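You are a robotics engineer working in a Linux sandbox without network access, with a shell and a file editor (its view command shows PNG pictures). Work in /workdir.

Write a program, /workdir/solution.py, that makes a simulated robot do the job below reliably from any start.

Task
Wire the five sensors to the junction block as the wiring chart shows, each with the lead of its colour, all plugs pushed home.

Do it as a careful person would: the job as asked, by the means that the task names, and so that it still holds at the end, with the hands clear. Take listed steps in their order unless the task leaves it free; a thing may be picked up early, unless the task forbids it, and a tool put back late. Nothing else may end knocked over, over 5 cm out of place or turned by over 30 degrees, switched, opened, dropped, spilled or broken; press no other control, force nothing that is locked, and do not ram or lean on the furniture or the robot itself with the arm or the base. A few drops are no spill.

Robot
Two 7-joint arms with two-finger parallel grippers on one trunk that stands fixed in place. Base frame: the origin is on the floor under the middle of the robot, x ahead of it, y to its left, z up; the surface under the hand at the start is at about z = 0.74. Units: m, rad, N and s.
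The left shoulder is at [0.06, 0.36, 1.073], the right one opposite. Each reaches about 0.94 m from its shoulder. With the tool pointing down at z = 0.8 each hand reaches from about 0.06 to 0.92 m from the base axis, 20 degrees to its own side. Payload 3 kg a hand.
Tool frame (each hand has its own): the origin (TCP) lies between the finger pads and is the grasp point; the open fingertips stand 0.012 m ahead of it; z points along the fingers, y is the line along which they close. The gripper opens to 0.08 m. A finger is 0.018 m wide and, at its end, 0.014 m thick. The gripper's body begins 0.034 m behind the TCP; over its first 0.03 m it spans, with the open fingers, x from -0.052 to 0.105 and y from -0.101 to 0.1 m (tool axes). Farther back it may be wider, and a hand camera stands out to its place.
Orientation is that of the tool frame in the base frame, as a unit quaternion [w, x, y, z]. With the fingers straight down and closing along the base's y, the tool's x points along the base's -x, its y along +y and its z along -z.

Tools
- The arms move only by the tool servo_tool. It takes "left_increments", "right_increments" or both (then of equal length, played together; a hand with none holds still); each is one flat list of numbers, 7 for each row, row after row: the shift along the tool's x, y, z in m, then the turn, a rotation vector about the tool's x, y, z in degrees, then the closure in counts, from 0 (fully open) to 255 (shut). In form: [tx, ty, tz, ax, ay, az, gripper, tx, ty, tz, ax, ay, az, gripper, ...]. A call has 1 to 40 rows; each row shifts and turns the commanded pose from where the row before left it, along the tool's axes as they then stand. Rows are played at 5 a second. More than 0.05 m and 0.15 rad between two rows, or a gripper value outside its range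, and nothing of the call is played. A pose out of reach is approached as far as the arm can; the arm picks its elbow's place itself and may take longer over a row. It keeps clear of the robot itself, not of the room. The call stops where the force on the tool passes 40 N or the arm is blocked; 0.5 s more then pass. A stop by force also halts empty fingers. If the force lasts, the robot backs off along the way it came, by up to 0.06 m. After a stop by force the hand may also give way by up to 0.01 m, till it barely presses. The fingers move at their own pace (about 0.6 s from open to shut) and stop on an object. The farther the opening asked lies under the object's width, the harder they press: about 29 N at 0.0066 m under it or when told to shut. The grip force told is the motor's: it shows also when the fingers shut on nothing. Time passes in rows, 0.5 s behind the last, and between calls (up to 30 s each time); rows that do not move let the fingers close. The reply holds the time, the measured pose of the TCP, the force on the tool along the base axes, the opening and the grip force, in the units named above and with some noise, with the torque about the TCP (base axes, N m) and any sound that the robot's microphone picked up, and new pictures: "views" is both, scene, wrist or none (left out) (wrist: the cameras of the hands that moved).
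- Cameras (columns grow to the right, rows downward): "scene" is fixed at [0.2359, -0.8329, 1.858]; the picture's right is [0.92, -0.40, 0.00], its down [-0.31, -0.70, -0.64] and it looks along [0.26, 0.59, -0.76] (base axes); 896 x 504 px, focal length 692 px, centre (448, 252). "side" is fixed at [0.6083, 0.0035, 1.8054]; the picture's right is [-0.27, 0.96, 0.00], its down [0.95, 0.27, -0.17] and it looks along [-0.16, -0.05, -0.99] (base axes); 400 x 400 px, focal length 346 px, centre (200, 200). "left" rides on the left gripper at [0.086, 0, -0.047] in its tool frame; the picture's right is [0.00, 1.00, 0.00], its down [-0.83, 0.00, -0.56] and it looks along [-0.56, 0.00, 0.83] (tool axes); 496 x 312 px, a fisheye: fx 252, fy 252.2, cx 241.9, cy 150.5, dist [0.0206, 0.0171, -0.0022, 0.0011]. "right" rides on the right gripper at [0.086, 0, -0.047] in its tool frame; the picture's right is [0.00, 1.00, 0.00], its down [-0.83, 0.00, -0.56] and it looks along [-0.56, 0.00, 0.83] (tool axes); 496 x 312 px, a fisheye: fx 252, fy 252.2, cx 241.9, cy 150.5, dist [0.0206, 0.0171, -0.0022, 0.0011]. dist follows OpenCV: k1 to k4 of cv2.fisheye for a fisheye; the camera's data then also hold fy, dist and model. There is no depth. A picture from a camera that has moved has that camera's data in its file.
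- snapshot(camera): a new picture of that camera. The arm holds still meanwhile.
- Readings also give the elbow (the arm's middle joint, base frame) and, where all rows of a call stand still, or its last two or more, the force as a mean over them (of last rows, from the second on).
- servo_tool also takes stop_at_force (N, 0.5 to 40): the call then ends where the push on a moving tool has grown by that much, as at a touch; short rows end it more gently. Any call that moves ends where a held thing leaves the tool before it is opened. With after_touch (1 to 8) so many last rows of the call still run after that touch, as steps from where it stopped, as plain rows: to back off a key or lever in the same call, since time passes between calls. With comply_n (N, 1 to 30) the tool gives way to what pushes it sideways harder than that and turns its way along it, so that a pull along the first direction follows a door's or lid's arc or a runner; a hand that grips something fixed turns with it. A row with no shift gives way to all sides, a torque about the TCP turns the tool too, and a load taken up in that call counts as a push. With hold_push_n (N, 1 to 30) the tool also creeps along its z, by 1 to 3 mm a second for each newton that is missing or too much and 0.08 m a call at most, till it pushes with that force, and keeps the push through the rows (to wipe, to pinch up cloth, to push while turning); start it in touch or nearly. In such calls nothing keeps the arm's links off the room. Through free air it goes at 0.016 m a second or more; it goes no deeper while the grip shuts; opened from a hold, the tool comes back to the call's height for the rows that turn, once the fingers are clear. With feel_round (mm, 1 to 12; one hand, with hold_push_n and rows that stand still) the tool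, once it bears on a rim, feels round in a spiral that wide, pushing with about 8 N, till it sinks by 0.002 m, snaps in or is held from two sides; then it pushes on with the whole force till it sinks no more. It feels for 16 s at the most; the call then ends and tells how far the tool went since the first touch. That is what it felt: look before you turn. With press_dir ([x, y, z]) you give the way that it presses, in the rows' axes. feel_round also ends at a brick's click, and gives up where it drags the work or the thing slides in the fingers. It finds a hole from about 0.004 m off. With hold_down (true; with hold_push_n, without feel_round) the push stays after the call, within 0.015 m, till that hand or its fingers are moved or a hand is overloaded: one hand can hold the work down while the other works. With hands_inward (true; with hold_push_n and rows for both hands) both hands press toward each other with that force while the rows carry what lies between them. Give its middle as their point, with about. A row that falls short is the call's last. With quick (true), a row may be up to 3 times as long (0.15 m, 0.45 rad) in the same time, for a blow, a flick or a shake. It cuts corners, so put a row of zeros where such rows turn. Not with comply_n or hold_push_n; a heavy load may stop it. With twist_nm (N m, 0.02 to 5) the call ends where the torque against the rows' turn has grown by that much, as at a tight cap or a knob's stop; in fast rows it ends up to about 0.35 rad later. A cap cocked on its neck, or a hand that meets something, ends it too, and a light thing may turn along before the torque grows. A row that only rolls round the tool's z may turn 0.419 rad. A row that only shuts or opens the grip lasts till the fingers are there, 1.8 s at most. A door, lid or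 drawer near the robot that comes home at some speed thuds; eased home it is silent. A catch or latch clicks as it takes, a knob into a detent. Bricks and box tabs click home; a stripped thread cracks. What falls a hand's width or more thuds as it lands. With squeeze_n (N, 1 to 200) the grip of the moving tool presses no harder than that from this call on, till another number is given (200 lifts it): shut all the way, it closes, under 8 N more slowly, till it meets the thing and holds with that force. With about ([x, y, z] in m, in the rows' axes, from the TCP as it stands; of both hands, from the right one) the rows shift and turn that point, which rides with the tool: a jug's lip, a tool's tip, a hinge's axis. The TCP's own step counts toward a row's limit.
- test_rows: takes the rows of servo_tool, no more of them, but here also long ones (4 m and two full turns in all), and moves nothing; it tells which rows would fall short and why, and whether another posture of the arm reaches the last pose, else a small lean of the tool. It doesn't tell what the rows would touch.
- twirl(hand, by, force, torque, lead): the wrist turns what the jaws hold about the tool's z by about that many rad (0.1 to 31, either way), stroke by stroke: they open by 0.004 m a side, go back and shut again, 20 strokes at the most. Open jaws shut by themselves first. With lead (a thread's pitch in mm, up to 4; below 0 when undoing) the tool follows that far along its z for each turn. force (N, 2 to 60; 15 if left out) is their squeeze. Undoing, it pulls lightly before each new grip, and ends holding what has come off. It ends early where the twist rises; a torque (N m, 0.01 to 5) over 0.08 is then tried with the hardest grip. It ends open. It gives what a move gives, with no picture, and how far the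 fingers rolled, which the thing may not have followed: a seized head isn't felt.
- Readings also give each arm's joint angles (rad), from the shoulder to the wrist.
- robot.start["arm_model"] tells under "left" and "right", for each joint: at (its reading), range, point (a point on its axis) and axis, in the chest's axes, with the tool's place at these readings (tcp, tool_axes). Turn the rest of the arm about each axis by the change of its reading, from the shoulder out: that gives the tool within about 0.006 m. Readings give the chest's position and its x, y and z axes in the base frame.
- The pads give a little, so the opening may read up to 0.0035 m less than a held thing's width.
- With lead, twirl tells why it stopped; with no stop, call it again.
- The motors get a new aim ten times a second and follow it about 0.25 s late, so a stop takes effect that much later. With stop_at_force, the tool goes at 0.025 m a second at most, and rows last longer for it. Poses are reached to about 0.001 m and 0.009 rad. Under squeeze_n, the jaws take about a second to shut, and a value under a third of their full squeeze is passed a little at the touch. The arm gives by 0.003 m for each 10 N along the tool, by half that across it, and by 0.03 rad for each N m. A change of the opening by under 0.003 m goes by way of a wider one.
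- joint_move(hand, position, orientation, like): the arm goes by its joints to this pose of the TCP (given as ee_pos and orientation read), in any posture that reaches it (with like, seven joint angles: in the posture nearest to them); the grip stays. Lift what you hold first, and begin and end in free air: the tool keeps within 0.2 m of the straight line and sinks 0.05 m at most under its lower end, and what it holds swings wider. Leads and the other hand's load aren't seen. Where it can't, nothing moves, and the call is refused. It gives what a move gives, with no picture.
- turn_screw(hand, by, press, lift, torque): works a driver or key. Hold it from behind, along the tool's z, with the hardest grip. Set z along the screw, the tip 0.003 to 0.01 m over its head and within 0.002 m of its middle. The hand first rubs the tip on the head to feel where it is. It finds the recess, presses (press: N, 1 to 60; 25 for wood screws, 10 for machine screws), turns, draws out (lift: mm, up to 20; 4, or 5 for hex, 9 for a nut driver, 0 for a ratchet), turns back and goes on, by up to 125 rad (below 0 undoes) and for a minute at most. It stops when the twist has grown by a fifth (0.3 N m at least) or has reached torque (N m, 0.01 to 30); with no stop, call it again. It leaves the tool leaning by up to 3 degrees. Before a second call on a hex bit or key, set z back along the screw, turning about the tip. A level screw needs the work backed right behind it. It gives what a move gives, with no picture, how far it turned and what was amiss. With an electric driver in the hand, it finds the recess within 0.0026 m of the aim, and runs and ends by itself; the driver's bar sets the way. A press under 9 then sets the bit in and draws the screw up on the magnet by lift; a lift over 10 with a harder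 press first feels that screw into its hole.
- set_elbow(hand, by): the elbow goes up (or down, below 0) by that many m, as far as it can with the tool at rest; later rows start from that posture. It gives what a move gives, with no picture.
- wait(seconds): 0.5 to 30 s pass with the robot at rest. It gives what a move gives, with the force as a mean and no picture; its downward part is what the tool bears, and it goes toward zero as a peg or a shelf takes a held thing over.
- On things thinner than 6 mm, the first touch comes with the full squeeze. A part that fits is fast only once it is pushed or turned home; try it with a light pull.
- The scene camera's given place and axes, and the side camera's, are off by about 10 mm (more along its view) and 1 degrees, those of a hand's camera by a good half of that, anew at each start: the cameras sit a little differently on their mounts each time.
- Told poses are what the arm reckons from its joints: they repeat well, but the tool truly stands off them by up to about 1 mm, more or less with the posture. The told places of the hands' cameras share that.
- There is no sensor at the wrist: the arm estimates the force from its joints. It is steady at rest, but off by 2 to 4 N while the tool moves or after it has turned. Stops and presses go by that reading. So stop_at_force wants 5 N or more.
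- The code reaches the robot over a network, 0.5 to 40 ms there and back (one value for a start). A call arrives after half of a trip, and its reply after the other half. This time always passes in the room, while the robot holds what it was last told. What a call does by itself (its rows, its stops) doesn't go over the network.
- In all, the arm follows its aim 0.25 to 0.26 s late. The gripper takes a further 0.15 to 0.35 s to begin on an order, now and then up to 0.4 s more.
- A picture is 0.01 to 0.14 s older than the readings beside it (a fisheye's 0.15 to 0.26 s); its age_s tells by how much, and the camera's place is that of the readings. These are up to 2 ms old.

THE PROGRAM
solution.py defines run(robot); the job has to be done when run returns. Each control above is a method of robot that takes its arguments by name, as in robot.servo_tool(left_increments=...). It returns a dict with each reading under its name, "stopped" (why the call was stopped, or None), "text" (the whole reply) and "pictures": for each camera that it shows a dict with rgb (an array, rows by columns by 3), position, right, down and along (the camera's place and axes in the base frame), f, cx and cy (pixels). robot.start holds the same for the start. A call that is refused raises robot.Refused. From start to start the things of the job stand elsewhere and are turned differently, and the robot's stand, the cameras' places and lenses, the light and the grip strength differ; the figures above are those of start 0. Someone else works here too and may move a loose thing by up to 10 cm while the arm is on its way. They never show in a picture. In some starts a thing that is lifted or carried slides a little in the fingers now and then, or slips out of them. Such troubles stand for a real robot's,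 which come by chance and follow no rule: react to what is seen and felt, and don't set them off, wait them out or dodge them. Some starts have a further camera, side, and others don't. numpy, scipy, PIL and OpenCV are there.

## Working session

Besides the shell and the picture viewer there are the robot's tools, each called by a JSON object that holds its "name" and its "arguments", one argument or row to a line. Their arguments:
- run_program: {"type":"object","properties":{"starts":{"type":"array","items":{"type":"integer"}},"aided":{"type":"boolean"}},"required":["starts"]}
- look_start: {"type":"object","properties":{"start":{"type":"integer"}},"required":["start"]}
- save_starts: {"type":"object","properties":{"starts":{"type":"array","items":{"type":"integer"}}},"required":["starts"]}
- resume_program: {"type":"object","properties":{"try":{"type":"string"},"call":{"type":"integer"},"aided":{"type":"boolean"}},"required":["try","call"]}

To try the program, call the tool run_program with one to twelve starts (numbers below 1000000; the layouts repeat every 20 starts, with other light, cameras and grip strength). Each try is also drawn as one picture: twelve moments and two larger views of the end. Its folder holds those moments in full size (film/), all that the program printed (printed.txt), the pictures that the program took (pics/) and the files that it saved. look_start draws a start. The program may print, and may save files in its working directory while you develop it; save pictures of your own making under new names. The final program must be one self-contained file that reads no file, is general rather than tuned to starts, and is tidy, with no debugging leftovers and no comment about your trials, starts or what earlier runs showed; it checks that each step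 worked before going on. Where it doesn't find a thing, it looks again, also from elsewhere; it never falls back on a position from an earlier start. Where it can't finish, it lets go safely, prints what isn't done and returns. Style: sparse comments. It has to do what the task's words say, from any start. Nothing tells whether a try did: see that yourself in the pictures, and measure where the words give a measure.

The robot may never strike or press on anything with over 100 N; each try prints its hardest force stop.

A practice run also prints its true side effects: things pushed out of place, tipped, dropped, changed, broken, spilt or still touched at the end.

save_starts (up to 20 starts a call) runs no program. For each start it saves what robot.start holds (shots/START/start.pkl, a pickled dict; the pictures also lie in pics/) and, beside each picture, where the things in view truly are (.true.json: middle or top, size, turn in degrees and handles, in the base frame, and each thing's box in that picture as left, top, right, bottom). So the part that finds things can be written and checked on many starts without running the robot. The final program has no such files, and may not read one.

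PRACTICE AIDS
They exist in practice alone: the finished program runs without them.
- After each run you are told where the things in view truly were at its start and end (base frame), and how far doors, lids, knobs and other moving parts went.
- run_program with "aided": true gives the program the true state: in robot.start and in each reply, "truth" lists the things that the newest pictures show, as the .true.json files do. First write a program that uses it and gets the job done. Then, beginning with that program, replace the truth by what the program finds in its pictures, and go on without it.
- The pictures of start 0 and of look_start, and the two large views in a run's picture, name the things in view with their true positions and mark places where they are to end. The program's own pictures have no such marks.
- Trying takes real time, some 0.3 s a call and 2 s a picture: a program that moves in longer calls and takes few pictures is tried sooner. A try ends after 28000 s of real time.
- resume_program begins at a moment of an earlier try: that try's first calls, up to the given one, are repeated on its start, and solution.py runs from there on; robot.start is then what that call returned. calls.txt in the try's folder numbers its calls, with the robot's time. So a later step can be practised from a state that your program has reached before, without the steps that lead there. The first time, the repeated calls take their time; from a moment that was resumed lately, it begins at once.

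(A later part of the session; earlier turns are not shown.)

```bash
cd /workdir/dev && cat parts/p4* parts/p7*
```

```text
# ---------------------------------------------------------------- arms

OPEN, LOOSE = 0.08, 0.026
SWING_ROWS = 6


class Drive:
    """Plays the rows of one arm or both, and keeps the newest readings."""

    def __init__(self, robot):
        self.robot, self.reading = robot, dict(robot.start)
        self.popped = False

    def heard(self, sound):
        return sound in self.reading['text']

    def play(self, rows, **options):
        """Returns why the rows were stopped, if they were."""
        for first in range(0, max(map(len, rows.values())), 40):
            increments = {f'{arm.hand}_increments': np.ravel(its[first:first + 40]).tolist()
                          for arm, its in rows.items()}
            try:
                self.reading.update(self.robot.servo_tool(**increments, **options))
            except self.robot.Refused as why:
                self.reading.update(stopped=f'refused: {why}', text='')
            self.popped |= self.heard('pop')
            if self.reading['stopped'] or 'out of reach' in self.reading['text']:
                return self.reading['stopped'] or 'an arm fell short'
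        return None

    def move(self, ways, speed=0.2, rest=0, calm=False, **options):
        """Take arms through equally many poses each. A calm move doesn't set a hanging lead swinging."""
        paths = {arm: way_through([arm.pose, *poses], 40) for arm, poses in ways.items()}
        steps = np.array([arm.rows(path) for arm, path in paths.items()])
        shares = np.maximum(length(steps[..., :3]) / (0.2 * speed), length(steps[..., 3:6]) / 8).max(0)
        marks = np.r_[0, np.cumsum(shares + 1e-7)]
        beat = next(pace(n) for n in itertools.count(1) if pace(n).sum() >= marks[-1])
        beat = np.r_[0, np.convolve(beat, np.ones(SWING_ROWS if calm else 1)), [0] * rest]
        ticks = np.cumsum(beat) / beat.sum() * marks[-1]
        return self.play({arm: arm.rows(np.stack([np.interp(ticks, marks, column) for column in path.T], 1))
                          for arm, path in paths.items()}, **options)


def pace(count):
    """Relative lengths of so many rows, short at both ends."""
    rows = np.arange(count) + 0.5
    return np.minimum(np.minimum(rows, count - rows) / 2.0, 1.0)


class Arm:
    def __init__(self, drive, hand):
        robot = drive.robot
        self.robot, self.drive, self.hand, self.reading = robot, drive, hand, drive.reading
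        self.side = 1 if hand == 'left' else -1
        model = robot.start['arm_model'][hand]
        chest, turn = np.array(robot.start['chest position']), np.array(robot.start['chest axes'])
        self.zero, self.limits = np.array(model['at']), np.array(model['range']).T
        self.pivots = np.array(model['point'] + [model['tcp']]) @ turn + chest
        self.hinges = unit(np.array(model['axis']) @ turn)
        self.tool = (np.array(model['tool_axes']) @ turn).T
        self.mount = np.zeros(9)
        self.closure = 0
        self.hold = None
        self.rest = np.array([0.55, 0.68 * self.side, 1.05, 180, 0, 0])

    def read(self, name):
        return np.array(self.reading[f'{self.hand}_{name}'], float)

    @property
    def gap(self):
        return float(self.read('finger_gap'))

    @property
    def has_plug(self):
        return 0.0105 < self.gap < 0.0145

    @property
    def pose(self):
        position = self.read('ee_pos') + self.mount[6:]
        angles = angles_of(Rotation.from_quat(np.roll(self.read('orientation'), -1)).as_matrix())
        wound = 180 + bearing(position - self.pivots[0]) + self.side * np.degrees(self.read('joint angles')[6])
        return np.r_[position, wound + wrap(angles[0] - wound), angles[1:]]

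    def unwound(self, poses):
        """The same poses, with headings counted so that they lie in the wrist's range."""
        poses = np.array(poses, float)
        middle = 180 + bearing(poses[..., :3] - self.pivots[0]) + self.side * np.degrees(self.limits[:, 6].mean())
        poses[..., 3] = middle + wrap(poses[..., 3] - middle)
        return poses

    def chain(self, joints):
        """Points on the joints' axes (the TCP last), those axes, and the tool's axes."""
        turn = np.broadcast_to(np.eye(3), (len(joints), 3, 3))
        points, hinges = [np.tile(self.pivots[0], (len(joints), 1))], []
        for i in range(7):
            hinges.append(turn @ self.hinges[i])
            turn = turn @ spin(self.hinges[i], joints[:, i] - self.zero[i])
            points.append(points[-1] + turn @ (self.pivots[i + 1] - self.pivots[i]))
        return np.stack(points, 1), np.stack(hinges, 1), turn @ self.tool

    def postures(self, poses):
        """Elbow-up joint angles for poses, and their room to the limits (below 0: out of reach)."""
        poses = np.atleast_2d(poses)
        goal = axes_of(poses)
        reach = poses[:, :3] - 0.2 * goal[:, :, 2] - self.pivots[0]
        joints = np.tile([0, 0.3, 0, 2.0, 0, 0.9, 0.0], (len(poses), 1))
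        joints[:, 0] = -self.side * np.radians(bearing(reach))
        joints[:, 6] = self.side * np.radians(poses[:, 3] - 180 - bearing(reach))
        low, high = self.limits
        for turn in range(45):
            joints = np.clip(joints, low, high)
            points, hinges, axes = self.chain(joints)
            error = np.c_[poses[:, :3] - points[:, 7],
                          0.3 * Rotation.from_matrix(goal @ axes.transpose(0, 2, 1)).as_rotvec()]
            slopes = np.concatenate([np.cross(hinges, points[:, 7:] - points[:, :7]), 0.3 * hinges], 2)
            ease = 0.5 * (np.maximum(low + 0.4 - joints, 0) - np.maximum(joints - high + 0.4, 0))
            ease[:, 2] -= 0.03 * joints[:, 2]
            ease *= turn < 38
            rest = error - np.einsum('nij,ni->nj', slopes, ease)
            pull = np.linalg.solve(slopes.transpose(0, 2, 1) @ slopes + 3e-4 * np.eye(6), rest[..., None])
            change = (slopes @ pull)[..., 0] + ease
            joints = joints + change / np.maximum(1, np.abs(change).max(1, keepdims=True) / 0.3)
        room = np.c_[joints - low, high - joints, joints[:, 3] - 0.65,
                     np.maximum(joints[:, 5] + 0.1, 0.1)].min(1)
        return joints, np.where(length(error) < 0.002, room, -1.0)

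    def rows(self, poses):
        poses = np.asarray(poses)
        axes = axes_of(poses)
        shifts = np.einsum('nji,nj->ni', axes[:-1], np.diff(poses[:, :3], axis=0))
        turns = Rotation.from_matrix(axes[:-1].transpose(0, 2, 1) @ axes[1:]).as_rotvec(degrees=True)
        return np.c_[shifts, turns, np.full(len(shifts), self.closure)]

    def move(self, *poses, **options):
        return self.drive.move({self: poses}, **options)

    def stay(self, rows, **options):
        return self.drive.play({self: [[0] * 6 + [self.closure]] * rows}, **options)

    def raise_elbow(self):
        wanted = self.chain(self.postures(self.pose)[0])[0][0, 3]
        if wanted[2] - self.read('elbow')[2] > 0.025:
            with contextlib.suppress(self.robot.Refused):
                self.reading.update(self.robot.set_elbow(hand=self.hand, by=0.1))

    def straighten(self, tolerance):
        """Bring the elbow back to its usual place; only where there is free air all round."""
        wanted = self.postures(self.pose)[0][0]
        if np.abs(wanted - self.read('joint angles')).max() > tolerance:
            self.swing(self.pose)

    def swing(self, pose):
        turn = np.roll(Rotation.from_matrix(axes_of(pose)).as_quat(), 1)
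        with contextlib.suppress(self.robot.Refused):
            self.reading.update(self.robot.joint_move(
                hand=self.hand, position=(pose[:3] - self.mount[6:]).tolist(), orientation=turn.tolist(),
                like=self.postures(pose)[0][0].tolist()))

    def jaws(self, gap, rows=0, **options):
        """Set the opening, at once or, with no rows to wait, along with the next move."""
        self.closure = round(255 * (1 - gap / OPEN))
        self.stay(rows, **options)

    def look(self):
        picture = self.robot.snapshot(camera=self.hand)['pictures'][self.hand]
        return View(picture, self.hand, self.read('ee_pos'), self.gap, self.mount)


def viewpoint(target, distance, angles):
    """Poses whose hand camera has the target a little above the middle of its picture."""
    sight = CAMERA_AXES @ [0, -0.08, 1.0]
    return pose_with(CAMERA_AT + np.multiply.outer(distance, sight), target, angles)



TRIES = 12


class Job:
    def __init__(self, robot):
        self.drive = Drive(robot)
        self.arms = {arm.side: arm for arm in (Arm(self.drive, hand) for hand in ('right', 'left'))}
        self.block, self.rail, self.chart = junction_block(), sensor_rail(), Chart()
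        self.room = self.inks = None
        self.leads, self.tables = [], {}

    def taken(self):
        return [socket for lead in self.leads for socket in lead.taken()]

    # moving and looking

    def go(self, ways, **options):
        stop = self.drive.move(ways, **options)
        self.check_holds()
        if stop:
            raise Setback(f'a move ended early: {stop}')

    def holders(self):
        return [arm for arm in self.arms.values() if arm.hold]

    def check_holds(self):
        lost = [arm for arm in self.holders() if arm.gap < 0.0008]
        slid = [arm for arm in self.holders() if arm.hold.ready and not arm.has_plug]
        for arm in slid:
            arm.hold = Hold(False)
        for arm in lost:
            arm.hold = None
            arm.jaws(LOOSE, 2)
        if lost or slid:
            raise Setback('the lead has slipped')

    def margin(self, poses):
        boxes = HAND + finger_boxes(OPEN)
        arches = [lead.headroom(placed(boxes, poses)).min(1) + 0.015 for lead in self.leads if all(lead.seated)]
        return np.min([self.room.clearance(poses, boxes)] + arches, 0)

    def route(self, arm, goal):
        """A way to a pose that is as high as it has to be."""
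        start, goal = arm.pose, arm.unwound(goal)
        way = []
        for lift in np.arange(0, 0.36, 0.03) if self.room else ():
            level = min(start[2], goal[2]) + lift
            way = [raised(pose, level) for pose in (start, goal)]
            if self.margin(way_through(way, 16)).min() > 0.02:
                break
        return way + [goal]

    def travel(self, arm, goal, **options):
        if arm.move(*self.route(arm, goal), **options):
            self.park(arm)
            self.go({arm: self.route(arm, goal)}, **options)

    def park(self, arm):
        rest = arm.rest
        for _ in range(3):
            if length(arm.pose[:3] - rest[:3]) < 0.01 or not arm.move(*self.route(arm, rest)):
                return arm.straighten(0.4)
            pose = arm.pose
            arm.move(shifted(pose * [1, 1, 1, 1, 0.6, 0.6], 0.04 * UP + 0.03 * unit(rest[:3] - pose[:3])))
        if arm.pose[2] > BENCH_Z + 0.2:
            arm.swing(rest)

    def look(self, arm, target, distance, heading, pitch, roll=0):
        offsets = grid((0, 0.04, 0.08, 0.13), np.arange(-80, 81, 20), np.arange(-45, 16, 15), [0])
        poses = arm.unwound(viewpoint(target, distance + offsets[:, 0], offsets[:, 1:] + [heading, pitch, roll]))
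        cost = length(offsets / [0.05, 30, 20, 1])
        cost += 3 * shortfall(self.room.ease(arm, poses), 0.25) + 12 * shortfall(self.margin(poses), 0.04)
        self.travel(arm, poses[np.argmin(cost)], rest=1)
        view = arm.look()
        return view if self.inks is None else paint(view, self.inks)

    def side_of(self, point):
        return 1 if (point - self.block.at([0, 0])) @ self.block.left > 0 else -1

    def scan(self, target, distance):
        arm = self.arms[self.side_of(target)]
        self.park(self.arms[-arm.side])
        arm.jaws(OPEN)
        return [self.look(arm, target, distance, self.room.heading + 180 + 60 * arm.side, pitch, roll * arm.side)
                for pitch, roll in ((15, -17), (15, 17), (42, 0))]

    # the survey

    def find_fixtures(self, arm, shift):
        """Look for block, rail and chart from high above; returns the view of the last two."""
        block, rail, chart = self.block, self.rail, self.chart
        self.park(self.arms[-arm.side])
        self.travel(arm, viewpoint(np.array([0.6, shift, BENCH_Z + 0.02]), 0.38, [180, 20, 0]), rest=1)
        if block.find(arm.look(), [0.6, shift, 0], 0.25) < 0.3:
            raise Setback('the junction block is not in sight')
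        angles = grid([block.place[2] + 180], np.arange(-10, -31, -5), [0])
        poses = arm.unwound(viewpoint(block.at([0.25, shift / 3]) + 0.06 * UP, 0.38, angles))
        self.travel(arm, poses[np.argmax(np.minimum(arm.postures(poses)[1], 0.2))], rest=1)
        view = arm.look()
        if rail.find(view, block.beyond(0.16), 0.08) < 0.35 or chart.find(view, rail.beyond(0.1)) < 0.15:
            raise Setback('the sensors or the chart are not in sight')
        self.room = Room(block, rail, chart)
        return view

    def read_chart(self, views):
        """Learn from the chart which lead goes where; the views show the sockets' labels."""
        block, rail, chart = self.block, self.rail, self.chart
        middle, facing = chart.at([0, 0.15])[0], chart.place[2] + 180
        for arm, distance in itertools.product((self.arms[1], self.arms[-1]), (0.34, 0.42)):
            self.park(self.arms[-arm.side])
            view = self.look(arm, middle, distance, facing, -20)
            value = chart.find(view, rail.beyond(0.1))
            if value < 0.4 or not chart.readable(view):
                debug('chart', value, chart.readable(view))
                continue
            sensors, first = match_tags(chart.tags(view, 0), rail, views)
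            ports, second = match_tags(chart.tags(view, 1), block, views)
            if min(first, second) > 0.7:
                self.room, self.inks = Room(block, rail, chart), chart.inks(view)
                self.leads = [Lead(row, f'B{sensor + 1} to X{port + 1}', block.sockets()[port], rail.sockets()[sensor])
                              for row, (sensor, port) in enumerate(zip(sensors, ports))]
                debug('survey', self, value, first, second)
                return
        raise Setback('the wiring chart cannot be read')

    def survey(self, arm, shift):
        block, rail = self.block, self.rail
        views, scans = [self.find_fixtures(arm, shift)], []
        middle, facing = block.at([0.06, 0]), block.place[2] + 180
        for arm in self.arms.values():
            self.park(self.arms[-arm.side])
            views += [self.look(arm, *spot) for spot in (
                (block.at([0, 0]), 0.15, facing, 20), (rail.at([-0.02, 0]), 0.17, facing, 10),
                (middle, 0.24, facing - arm.side * 85, 0), (middle, 0.3, facing, -15),
                (middle, 0.24, facing + arm.side * 75, -10))]
            scans.append(self.scan(block.at([0.02, 0.25 * arm.side]), 0.3))
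        mounts = {arm.hand: arm.mount.copy() for arm in self.arms.values()}
        error = calibrate(views, [block, rail], mounts)
        debug('calibrated', error)
< truncated lines 315-510 >
... max(plug.centre[2] - self.perch(holder)[1][2], 0)
                return
            self.release(arm)
        raise Setback(f'the hand keeps missing the hanging plug of lead {lead.name}')

    def release(self, arm):
        pose, arm.hold = arm.pose, None
        arm.jaws(0.02, 6)
        arm.jaws(OPEN, 1)
        self.go({arm: [shifted(pose, 0.07 * toward(pose[3]))]}, speed=0.04)

    def abreast(self):
        """Ways for both hands to one height, with the lead slack between them."""
        apart = np.clip(0.3 - max(arm.hold.slack for arm in self.holders()), 0.15, 0.22)
        return {arm: [self.aloft(arm, apart / 2, 0.4, -35)] for arm in self.holders()}

    def hand_over(self, arm):
        """Take this arm's end down to where it would hang from the other hand, and let go of it."""
        holder, ways = self.arms[-arm.side], self.abreast()
        perch, near = self.perch(holder)
        pose = self.aloft(arm, 0, 0, GRIP_TILT - 90)
        pose[:3] = near + (0.02 + min(1.4 * arm.hold.slack, 0.14)) * UP + 0.015 * toward(pose[3])
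        self.go({holder: ways[holder] + [perch], arm: ways[arm] + [pose]}, speed=0.12, rest=2)
        debug('releasing', arm, holder)
        self.release(arm)

    def put_down(self, lead):
        """Lay whatever the hands hold on the bench beside the block."""
        if len(self.holders()) == 2:
            self.hand_over(min(self.holders(), key=lambda arm: arm.pose[2]))
        for arm in self.holders():
            self.park(self.arms[-arm.side])
            if lead.taken():
                spots = [lead.taken()[0] + [0, 0, 0.2], lead.taken()[0] + [-0.06, 0.25 * arm.side, 0.05]]
            else:
                self.hoist(arm)
                spots = [self.block.at([x, y * arm.side]) + z * UP for x, y, z in ((0.05, 0.22, 0.32), (0.08, 0.44, 0.07))]
            way = arm.unwound([[*spot, 180 - 80 * arm.side, 15, 0] for spot in spots])
            self.go({arm: way}, speed=0.1, calm=True)
            self.let_go(arm)

    def let_go(self, arm):
        """Open the hand as low down as it gets."""
        pose, arm.hold = arm.pose, None
        way = way_through([pose, shifted(pose, (self.room.floor - pose[2]) * UP)], 40)
        blocked = np.argmax(self.room.clearance(way, HAND + finger_boxes(LOOSE)) < 0.012)
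        arm.move(way[max(blocked - 1, 0)], stop_at_force=6)
        arm.jaws(LOOSE, 2)
        arm.move(shifted(arm.pose, 0.08 * UP), speed=0.08)

    # plugging in

    def showing(self, lead, arm):
        """Two poses in which an arm shows a plug, well within the lead's length, and one to look at it from."""
        other, facing = self.arms[-arm.side], self.room.heading + 180
        turn, rise = grid(np.arange(-60, 61, 15), (60, 53, 46)).T
        spots = lead.sockets[SENSOR] + 0.255 * toward(facing + turn, -rise)
        eyes = spots + 0.19 * toward(facing + 90 * arm.side, -38)
        poses = [arm.unwound(pose_with(0 * UP, spots, [facing - 15 * arm.side, -10, 32 * arm.side])),
                 arm.unwound(pose_with(0 * UP, spots, [facing + 18 * arm.side, -10, 24 * arm.side])),
                 other.unwound(pose_with(CAMERA_AT, eyes, [facing, 18, 45 * other.side]))]
        cost = np.abs(turn) / 100 - rise / 20
        cost += sum(5 * shortfall(self.room.ease(one, its), 0.35) for one, its in zip((arm, arm, other), poses))
        return [its[np.argmin(cost)] for its in poses]

    def inspect(self, lead, arm, ways):
        """Show a held plug to both hands' cameras, going there by these ways; returns it in tool axes."""
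        other, (*poses, lookout) = self.arms[-arm.side], self.showing(lead, arm)
        self.go({arm: ways[arm] + [poses[0]], other: ways[other] + [lookout]}, speed=0.12)
        arm.raise_elbow()
        other.raise_elbow()
        views = []
        for pose in poses:
            self.go({arm: [pose]}, rest=1)
            views += [paint(one.look(), self.inks) for one in (arm, other)]
            views[-1].hide(finger_boxes(arm.gap), arm.pose[:3], axes_of(arm.pose), 3)
            for view in views[-2:]:
                view.refer_to(arm.pose)
        held = fit_held(views, lead.colour)
        debug('held', lead, arm, held)
        return held

    def home_pose(self, arm, held, socket, end):
        way = Insertion(self.room, arm, held, socket, end)
        cost = way.base + sum(way.crowding(other) for other in self.taken() if other is not socket)
        debug('insertion', arm.hand, way.poses[np.argmin(cost), 3:5].round(), '%.1f' % cost.min())
        return way.poses[np.argmin(cost)], cost.min()

    def escort(self, arm, home, socket):
        """Where the other hand keeps the far end while this arm is at a socket."""
        other = self.arms[-arm.side]
        turn, radius, pitch = grid(np.arange(30, 101, 10), (0.15, 0.18), (-20, 0)).T
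        heading = self.room.heading + 180 - turn * other.side
        poses = other.unwound(np.c_[socket + radius[:, None] * toward(heading) + 0.21 * UP, heading, pitch, 0 * pitch])
        hand = np.concatenate([corners(HAND) @ axes_of(pose).T + pose[:3] for pose in (home, drawn_back(home))])
        cost = (10 * shortfall(distance_to(poses, HAND + finger_boxes(LOOSE), hand), 0.06) + np.abs(turn - 60) / 40
                + 5 * shortfall(self.room.ease(other, poses), 0.3) + 10 * shortfall(self.margin(poses), 0.04) + 10 * radius)
        return poses[np.argmin(cost)]

    def insert(self, lead, arm, end):
        other, socket = self.arms[-arm.side], lead.sockets[end]
        held = self.inspect(lead, arm, self.abreast() if other.hold else {
            one: [raised(one.pose, self.room.floor + 0.27)] for one in (arm, other)})
        home, cost = self.home_pose(arm, held, socket, end)
        arm.hold.uses += 1
        arm.hold.ready = arm.hold.uses < 4 and lies_well(held) and cost < CROWDED
        if not arm.hold.ready:
            raise Setback(f'a plug of lead {lead.name} lies badly in the hand')
        aside = self.escort(arm, home, socket) if other.hold else self.aloft(other, 0.4, 0.34, 0, 30)
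        self.go({arm: [drawn_back(home, 0.08, 0.1)], other: [aside]}, speed=0.15)
        self.go({arm: [drawn_back(home), shifted(home, 0.03 * UP)]}, speed=0.1)
        stop = arm.move(shifted(home, 0.011 * UP), speed=0.025, stop_at_force=8)
        debug('hover', arm, home, socket, stop)
        arm.stay(5, hold_push_n=18, feel_round=4, press_dir=held.axis.tolist())
        debug('pushed', arm, home, stop)
        if not self.drive.heard('snap') and arm.pose[2] < home[2] + 0.005:
            arm.move(at_height(home, arm.pose[2]), speed=0.03)
            arm.stay(8, hold_push_n=22, press_dir=held.axis.tolist())
            debug('again', arm, home, stop)
        if not self.drive.heard('snap'):
            self.go({arm: [shifted(home, 0.03 * UP), drawn_back(home)]}, speed=0.08)
            raise Setback(f'a plug of lead {lead.name} did not go in')
        lead.seated[end], arm.hold = True, None
        arm.move(at_height(home, arm.pose[2]), speed=0.03)
        self.leave(arm, home)

    def leave(self, arm, home):
        """Let go of a seated plug and back out. A cable that catches on a finger drops off once it is slack."""
        arm.jaws(LOOSE, 2, squeeze_n=200)
        way = [drawn_back(home, *step) for step in ((0.05, 0.003), (0.08, 0.05), (0.1, 0.11))]
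        for attempt in range(6):
            if not arm.move(*way, speed=0.025, stop_at_force=6):
                return
            pose, level = arm.pose, way[-1][2]
            way = [stop for stop in way[:-1] if stop[2] > pose[2]] + way[-1:]
            taut = [lead.sockets for lead in self.leads if all(lead.seated) and abs(lead.headroom(pose[:3])) < 0.03]
            debug('caught', (pose - home)[:3], arm.read('force'), len(taut))
            if taut and pose[2] > home[2] + 0.025:
                inward = unit(np.mean(taut, (0, 1)) + 0.1 * UP - pose[:3])
                pose = raised(shifted(pose, 0.045 * inward), home[2] + 0.055)
                arm.move(pose, speed=0.025, rest=3, stop_at_force=15)
                way = [drawn_back(pose, 0.06, -0.03)] if attempt % 3 == 2 else []
                way.append(raised((way or [pose])[0], level))
        raise Setback('a hand is caught among the cables')

    def reach_for(self, lead, end, held, rise=0.0):
        """Bring a free hand round a plug that stands in its socket; returns that arm and its pose."""
        socket = lead.sockets[end]
        ways = {arm: self.home_pose(arm, held, socket, end) for arm in self.arms.values() if not arm.hold}
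        arm = min(ways, key=lambda arm: ways[arm][1] + (arm.side != self.side_of(socket)))
        other, home = self.arms[-arm.side], shifted(ways[arm][0], rise * UP)
        self.park(arm)
        if other.hold:
            pose = self.escort(arm, home, socket)
            self.go({other: [at_height(other.pose, pose[2]), pose]}, speed=0.12)
        else:
            self.park(other)
        arm.jaws(LOOSE)
        self.travel(arm, drawn_back(home))
        self.go({arm: [drawn_back(home, 0.05, 0.003)]}, speed=0.08)
        if all(arm.move(home, stop_at_force=10) for _ in range(2)):
            self.leave(arm, home)
            raise Setback(f'the hand does not get to a plug of lead {lead.name}')
        return arm, home

    def press_home(self, lead, end, rise):
        """Push down a plug that has been drawn up; gently held, if a cable has got between the pads too."""
        held = held_plug(60, 0.018, 0.004)
        arm, home = self.reach_for(lead, end, held, rise)
        arm.jaws(0, 6, squeeze_n=6)
        debug('again', arm, home, arm.gap)
        if arm.has_plug:
            arm.jaws(0, 2, squeeze_n=200)
        if arm.gap > 0.003:
            arm.stay(8, hold_push_n=22, press_dir=held.axis.tolist())
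        debug('again', arm, home, arm.gap)
        arm.move(at_height(home, arm.pose[2]), speed=0.03)
        self.leave(arm, arm.pose)

    def unplug(self, lead):
        """Take the seated plug of a half-wired lead out again, so that the lead can hang."""
        end = lead.seated.index(True)
        arm, home = self.reach_for(lead, end, held_plug())
        popped = self.drive.popped
        arm.jaws(0, 3)
        if arm.has_plug:
            arm.move(shifted(home, 0.03 * UP), speed=0.02)
        self.drive.popped = popped
        if not arm.has_plug or arm.pose[2] < home[2] + 0.015:
            lead.seated[end] = arm.gap > 0.008
            self.leave(arm, arm.pose)
            raise Setback(f'a plug of lead {lead.name} did not come out')
        lead.seated[end], arm.hold = False, Hold()
        self.go({arm: [drawn_back(home)]}, speed=0.08)

    def advance(self, lead):
        """Take the next step with a lead, by what the hands have of it."""
        holders = sorted(self.holders(), key=lambda arm: (arm.hold.ready, arm.pose[2]))
        wired = [other for other in self.leads if any(other.seated)]
        if any(lead.seated) and holders and holders[0].hold.ready:
            self.insert(lead, holders[0], lead.seated.index(False))
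        elif any(lead.seated):
            self.unplug(lead)
        elif not holders:
            self.pick(lead, self.plan_grasp(lead))
        elif len(holders) == 1:
            self.catch(lead, holders[0])
        elif not holders[0].hold.ready:
            self.hand_over(holders[0])
        else:
            self.insert(lead, min(holders, key=lambda arm: self.wiring_cost(lead, arm, wired)), SENSOR)

    def wire(self, lead):
        for arm in self.arms.values():
            self.park(arm)
        while not all(lead.seated) and lead.tries < TRIES:
            if not worked(self.advance, lead):
                debug('setback', self, lead)
                lead.tries += 1
        if not any(worked(self.put_down, lead) for _ in range(4)):
            for arm in self.holders():
                self.let_go(arm)

    # checking the work

    def low_pose(self, arm, turn):
        """A pose for a flat look at all sockets, from so many degrees to the arm's side."""
        heading = self.room.heading + 180 - turn * arm.side
        distance, rise, roll = grid(np.arange(0.3, 0.375, 0.01), (18, 26), np.arange(0, 61, 15) * arm.side).T
        back = toward(heading, -rise)
        axes = Rotation.from_rotvec(back * roll[:, None], degrees=True).as_matrix() @ axes_of(grid([heading], rise - 50, [0]))
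        eyes = self.block.at([0.06, 0]) + 0.025 * UP + distance[:, None] * back
        poses = arm.unwound(pose_with(CAMERA_AT, eyes, angles_of(axes)))
        cost = (distance / 0.05 + rise / 10 + np.abs(roll) / 60
                + 8 * shortfall(self.room.ease(arm, poses), 0.35) + 12 * shortfall(self.margin(poses), 0.024))
        return poses[np.argmin(cost)]

    def audit(self):
        """Look at all sockets and note which of them hold their plug; returns how far each stands out."""
        views, rises, self.drive.popped = [], {}, False
        for arm in self.arms.values():
            self.park(self.arms[-arm.side])
            arm.jaws(OPEN)
            for turn in (80, 62, 44):
                self.travel(arm, self.low_pose(arm, turn), rest=1)
                views.append(paint(arm.look(), self.inks))
        for lead, end in itertools.product(self.leads, (PORT, SENSOR)):
            if lead.seated[end]:
                score, rise = fit_standing(views, lead.colour, lead.sockets[end])
                debug('audit', lead, end, score, rise)
                lead.seated[end], rises[lead, end] = score > 0.15 and rise < 0.008, rise
        debug('audited', self)
        usual = np.clip(np.median([0, *rises.values()]), -0.001, 0.001)
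        return {(lead, end): rise - usual for (lead, end), rise in rises.items() if lead.seated[end]}

    def check_plugs(self):
        """Press home the plugs that a passing hand has drawn up; one that stays up counts as loose."""
        rises = self.audit()
        for limit in (0.0011, 0.0015, 0.002):
            proud = [(*place, rise) for place, rise in rises.items() if rise > limit]
            for lead, end, rise in proud:
                worked(self.press_home, lead, end, rise)
            rises = self.audit() if proud else rises
        for (lead, end), rise in rises.items():
            if rise > 0.002:
                lead.seated[end] = False

    def work(self):
        """Returns what isn't done."""
        if any(worked(self.survey, self.arms[side], shift) for side, shift in ((-1, 0), (1, 0.15), (-1, -0.15))):
            while lead := self.choose():
                self.wire(lead)
                if self.drive.popped or not self.choose():
                    any(worked(self.check_plugs) for _ in range(2))
        debug('end', self)
        for arm in self.arms.values():
            self.park(arm)
        return [f'lead {lead.name}' for lead in self.leads if not all(lead.seated)] if self.leads else ['all five leads']


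def run(robot):
    undone = Job(robot).work()
    print('Not done: ' + ', '.join(undone) if undone else 'All five sensors are wired.')
```

```bash
cd /workdir/dev && sed -n 135,345p parts/p7.py
```

```text
                (middle, 0.24, facing - arm.side * 85, 0), (middle, 0.3, facing, -15),
                (middle, 0.24, facing + arm.side * 75, -10))]
            scans.append(self.scan(block.at([0.02, 0.25 * arm.side]), 0.3))
        mounts = {arm.hand: arm.mount.copy() for arm in self.arms.values()}
        error = calibrate(views, [block, rail], mounts)
        debug('calibrated', error)
        if error > 0.4:
            raise Setback('the labels of the sockets are not seen well enough')
        for arm in self.arms.values():
            arm.mount = mounts[arm.hand]
        self.read_chart(views)
        for scan in scans:
            for view in scan:
                view.remount(mounts[view.hand])
                paint(view, self.inks)
            for lead in self.leads:
                plugs, cable = lead.seen_in(scan, self.room)
                if sum(plug.score for plug in plugs) > sum(plug.score for plug in lead.plugs):
                    lead.plugs, lead.cable = plugs, cable

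    # the order of the leads

    def insertion_cost(self, lead, end, arm, before):
        if (lead, end, arm) not in self.tables:
            way = Insertion(self.room, arm, held_plug(), lead.sockets[end], end)
            self.tables[lead, end, arm] = way.base, {other: sum(map(way.crowding, other.sockets)) for other in self.leads}
        base, crowding = self.tables[lead, end, arm]
        return np.min(base + sum(crowding[other] for other in before if other is not lead))

    def wiring_cost(self, lead, arm, before):
        """The cost of a lead if this arm serves its sensor and the other one its port."""
        return (self.insertion_cost(lead, SENSOR, arm, before)
                + self.insertion_cost(lead, PORT, self.arms[-arm.side], before))

    def choose(self):
        """The lead to go on with: the first of the order that leaves the hands the most room."""
        def total(order):
            return sum(min(self.wiring_cost(lead, arm, done + list(order[:i])) for arm in self.arms.values())
                       for i, lead in enumerate(order))

        done = [lead for lead in self.leads if all(lead.seated)]
        left = [lead for lead in self.leads if not all(lead.seated) and lead.tries < TRIES]
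        if not left:
            return None
        order = min(itertools.permutations(left), key=lambda order: total(order) - 1000 * any(order[0].seated))
        debug('order', [l.name[:2] for l in order], '%.1f' % total(order))
        return order[0]

    # handling a lead

    def locate(self, lead):
        """Look where the lead was, then farther afield; notes what lies round it too."""
        block = self.block
        was = np.mean([plug.centre for plug in lead.plugs], 0) if lead.plugs else block.at([0, 0])
        side = self.side_of(was)
        places = [(was, 0.24)] + [(block.at([0.02, y * side]), 0.3) for y in (0.25, 0.01, -0.25)]
        best = (-1, None, None)
        for target, distance in places:
            for _ in range(2):
                views = self.scan(target, distance)
                plugs, cable = lead.seen_in(views, self.room)
                middle = np.median([plug.centre for plug in plugs] or (cable if len(cable) > 40 else [target]), 0)
                if length((middle - target)[:2]) < 0.09:
                    break
                target, distance = middle, 0.22
            best = max(best, (1000 * sum(plug.score for plug in plugs) + 0.1 * len(cable), views, (plugs, cable)), key=lambda b: b[0])
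            if plugs:
                break
        _, views, (lead.plugs, lead.cable) = best
        debug('plugs', lead, lead.plugs)
        around = [other.seen_in(views, self.room) if other is not lead else (lead.plugs, lead.cable) for other in self.leads]
        for other, (plugs, cable) in zip(self.leads, around):
            if len(plugs) == other.seated.count(False):
                other.plugs, other.cable = plugs, cable
        return [plug for plugs, _ in around for plug in plugs], np.concatenate([cable for _, cable in around])

    def plan_grasp(self, lead):
        plugs, cables = self.locate(lead)
        plugs += [Plug(socket + SEAT * UP, -UP) for socket in self.taken()]
        arms = self.arms.values()
        grasps = cable_grasps(Clutter(self.room, plugs, cables), lead, arms)
        for plug in lead.plugs:
            own = np.r_[lead.cable[cKDTree(plug.at(np.linspace(-0.04, TIP, 30))).query(lead.cable)[0] < 0.011],
                        cables[cKDTree(plug.at(np.linspace(0.012, TIP, 8))).query(cables)[0] < 0.008], [plug.centre]]
            clutter = Clutter(self.room, [other for other in plugs if other is not plug], cables)
            grasps += plug_grasps(clutter, plug, own, arms)
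        for grasp in grasps:
            grasp.cost += 2 * (grasp.arm.side != self.side_of(grasp.pose[:3]))
            grasp.cost += sum(5 * shortfall(length((grasp.pose - pose) / ([0.04] * 3 + [60] * 3)), 1) for pose in lead.tried)
        grasps.sort(key=lambda grasp: grasp.cost)
        debug('grasps', grasps[:1] + [g for g in grasps if g.hold.ready][:1])
        if not grasps or grasps[0].cost > HOPELESS:
            raise Setback(f'lead {lead.name} is out of sight or out of reach')
        return grasps[0]

    def follow(self, lead, grasp):
        """Look from just above the grasp, and move it along if the lead has shifted a little."""
        view, piece, pose = paint(grasp.arm.look(), self.inks), grasp.piece, grasp.pose

        def moved(x):
            return piece.centre + x * [1, 1, 0], spin(UP, np.radians(x[..., 2])) @ piece.axis

        def score(x, spread=0.001):
            if grasp.hold.slack:
                return cable_score(view, lead.colour, *moved(x)) - 30 * length(x[:, :2]) - np.abs(x[:, 2]) / 100
            return outline_score([view], lead.colour, *moved(x), spread) / piece.score - 5 * length(x[:, :2])

        changes = grid(*[np.arange(-0.014, 0.015, 0.002)] * 2, np.arange(-24, 25, 6))
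        change, value = climb(score, changes[np.argmax(score(changes, 0.002))], (0.001, 0.001, 2), 3)
        debug('recheck', change, '%.2f' % value)
        place = moved(change)[0] + spin(UP, np.radians(change[2])) @ (pose[:3] - piece.centre)
        grasp.pose = np.r_[place, pose[3] + change[2], pose[4:]]
        before, after = self.room.clearance(np.array([pose, grasp.pose]), HAND + finger_boxes(grasp.gap), bench=False)
        if value < 0.6 or after < min(before - 0.002, 0.002):
            raise Setback(f'lead {lead.name} has moved')

    def pick(self, lead, grasp):
        arm = grasp.arm
        lead.tried.append(grasp.pose)
        self.park(self.arms[-arm.side])
        arm.jaws(grasp.gap)
        self.travel(arm, shifted(grasp.pose, 0.04 * UP), rest=1)
        arm.raise_elbow()
        self.follow(lead, grasp)
        pose = grasp.pose
        self.go({arm: [shifted(pose, 0.018 * UP)]})
        stop = arm.move(pose, speed=0.015, stop_at_force=7)
        debug('down', arm, pose, stop)
        if not stop or arm.pose[2] < pose[2] + 0.003:
            arm.jaws(0, 3)
            debug('closed', arm)
            if 0.0008 < arm.gap < 0.006 if grasp.hold.slack else arm.has_plug:
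                arm.hold = grasp.hold
                return self.go({arm: [shifted(pose, 0.04 * UP)]}, speed=0.08)
            arm.jaws(grasp.gap, 2)
        arm.move(shifted(pose, 0.06 * UP), speed=0.08)
        raise Setback(f'the hand got no hold of lead {lead.name}')

    # handing a lead from one hand to the other

    def aloft(self, arm, aside, height, pitch, turn=65):
        """A pose in the free air over the block, with the back of the hand toward the other arm."""
        x, y, _ = self.block.at([0.02, 0])
        return arm.unwound([np.clip(x, 0.54, 0.61), y / 3 + aside * arm.side, self.room.floor + height,
                            180 - turn * arm.side, pitch, 0])

    def perch(self, arm):
        """The pose from which an arm lets the lead hang, and about where the far plug then is."""
        pose = self.aloft(arm, 0.18, 0.6, -15, (55, 5, 100)[arm.hold.turns % 3])
        drop = 0.31 if arm.hold.ready else min(0.345, 0.37 - arm.hold.slack)
        return pose, pose[:3] - 0.06 * toward(pose[3]) - drop * UP

    def hoist(self, arm):
        """Lift the lead as straight up as the arm can, and carry it to the perch."""
        start, (perch, _) = arm.pose, self.perch(arm)
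        if length((start - perch) / ([0.005] * 3 + [3] * 3)) < 1:
            return
        self.park(self.arms[-arm.side])
        low = raised(start, self.room.floor + 0.15)
        tops = [raised(top, self.room.floor + height) for top in way_through([low, perch], 5) for height in (0.54, 0.46)]
        ease = [self.room.ease(arm, way_through([low, top, perch], 5)).min() for top in tops]
        self.go({arm: [low, tops[np.argmax(np.minimum(ease, 0.15))], perch]}, speed=0.1, calm=True)
        arm.straighten(1.1)

    def sight(self, lead, holder):
        """The hanging plug and its swing, from pairs of pictures half a swing apart."""
        arm, (_, near) = self.arms[-holder.side], self.perch(holder)
        arm.jaws(OPEN)
        for distance, pitch, turns in 2 * ((0.28, -20, (40, 95)), (0.3, -27, (95, 50)), (0.26, -34, (55, 100))):
            views, pitch = [], max(pitch - 60 * holder.hold.slack, -40)
            for turn in turns:
                self.travel(arm, viewpoint(near, distance, [180 - turn * arm.side, pitch, 0]), rest=1)
                views.append(arm.look())
                time.sleep(0.5)
                views.append(arm.look())
            self.check_holds()
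            plug, swing = find_dangling([paint(view, self.inks) for view in views], lead.colour, near)
            debug('dangling', lead, plug, near, swing)
            if plug.score > max(0.42 - 4 * swing, 0.25):
                return plug, swing
        self.put_down(lead)
        raise Setback(f'no plug of lead {lead.name} hangs from the hand')

    def catch(self, lead, holder):
        """Take the hanging plug with the free hand; a swinging lead is stilled by its cable first."""
        arm = self.arms[-holder.side]
        for attempt in range(6):
            self.hoist(holder)
            plug, swing = self.sight(lead, holder)
            still = swing < 0.004 + 0.001 * attempt
            pose, cost = catching_pose(self.room, arm, plug if still else Plug(plug.at(-0.04), -UP))
            debug('catch', arm.hand[0], pose[3:].round(), '%.1f' % cost)
            if still and cost > 3 + attempt:
                holder.hold.turns += 1
                continue
            self.go({arm: [shifted(pose, distance * toward(pose[3])) for distance in (0.08, 0.03)]}, speed=0.12)
            self.go({arm: [pose]}, speed=0.02, rest=4)
            debug('catching', lead, arm)
            arm.jaws(0, 4)
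            if still and arm.has_plug:
                arm.hold = Hold()
                holder.hold.slack += max(plug.centre[2] - self.perch(holder)[1][2], 0)
                return
            self.release(arm)
        raise Setback(f'the hand keeps missing the hanging plug of lead {lead.name}')

    def release(self, arm):
        pose, arm.hold = arm.pose, None
        arm.jaws(0.02, 6)
        arm.jaws(OPEN, 1)
        self.go({arm: [shifted(pose, 0.07 * toward(pose[3]))]}, speed=0.04)
```

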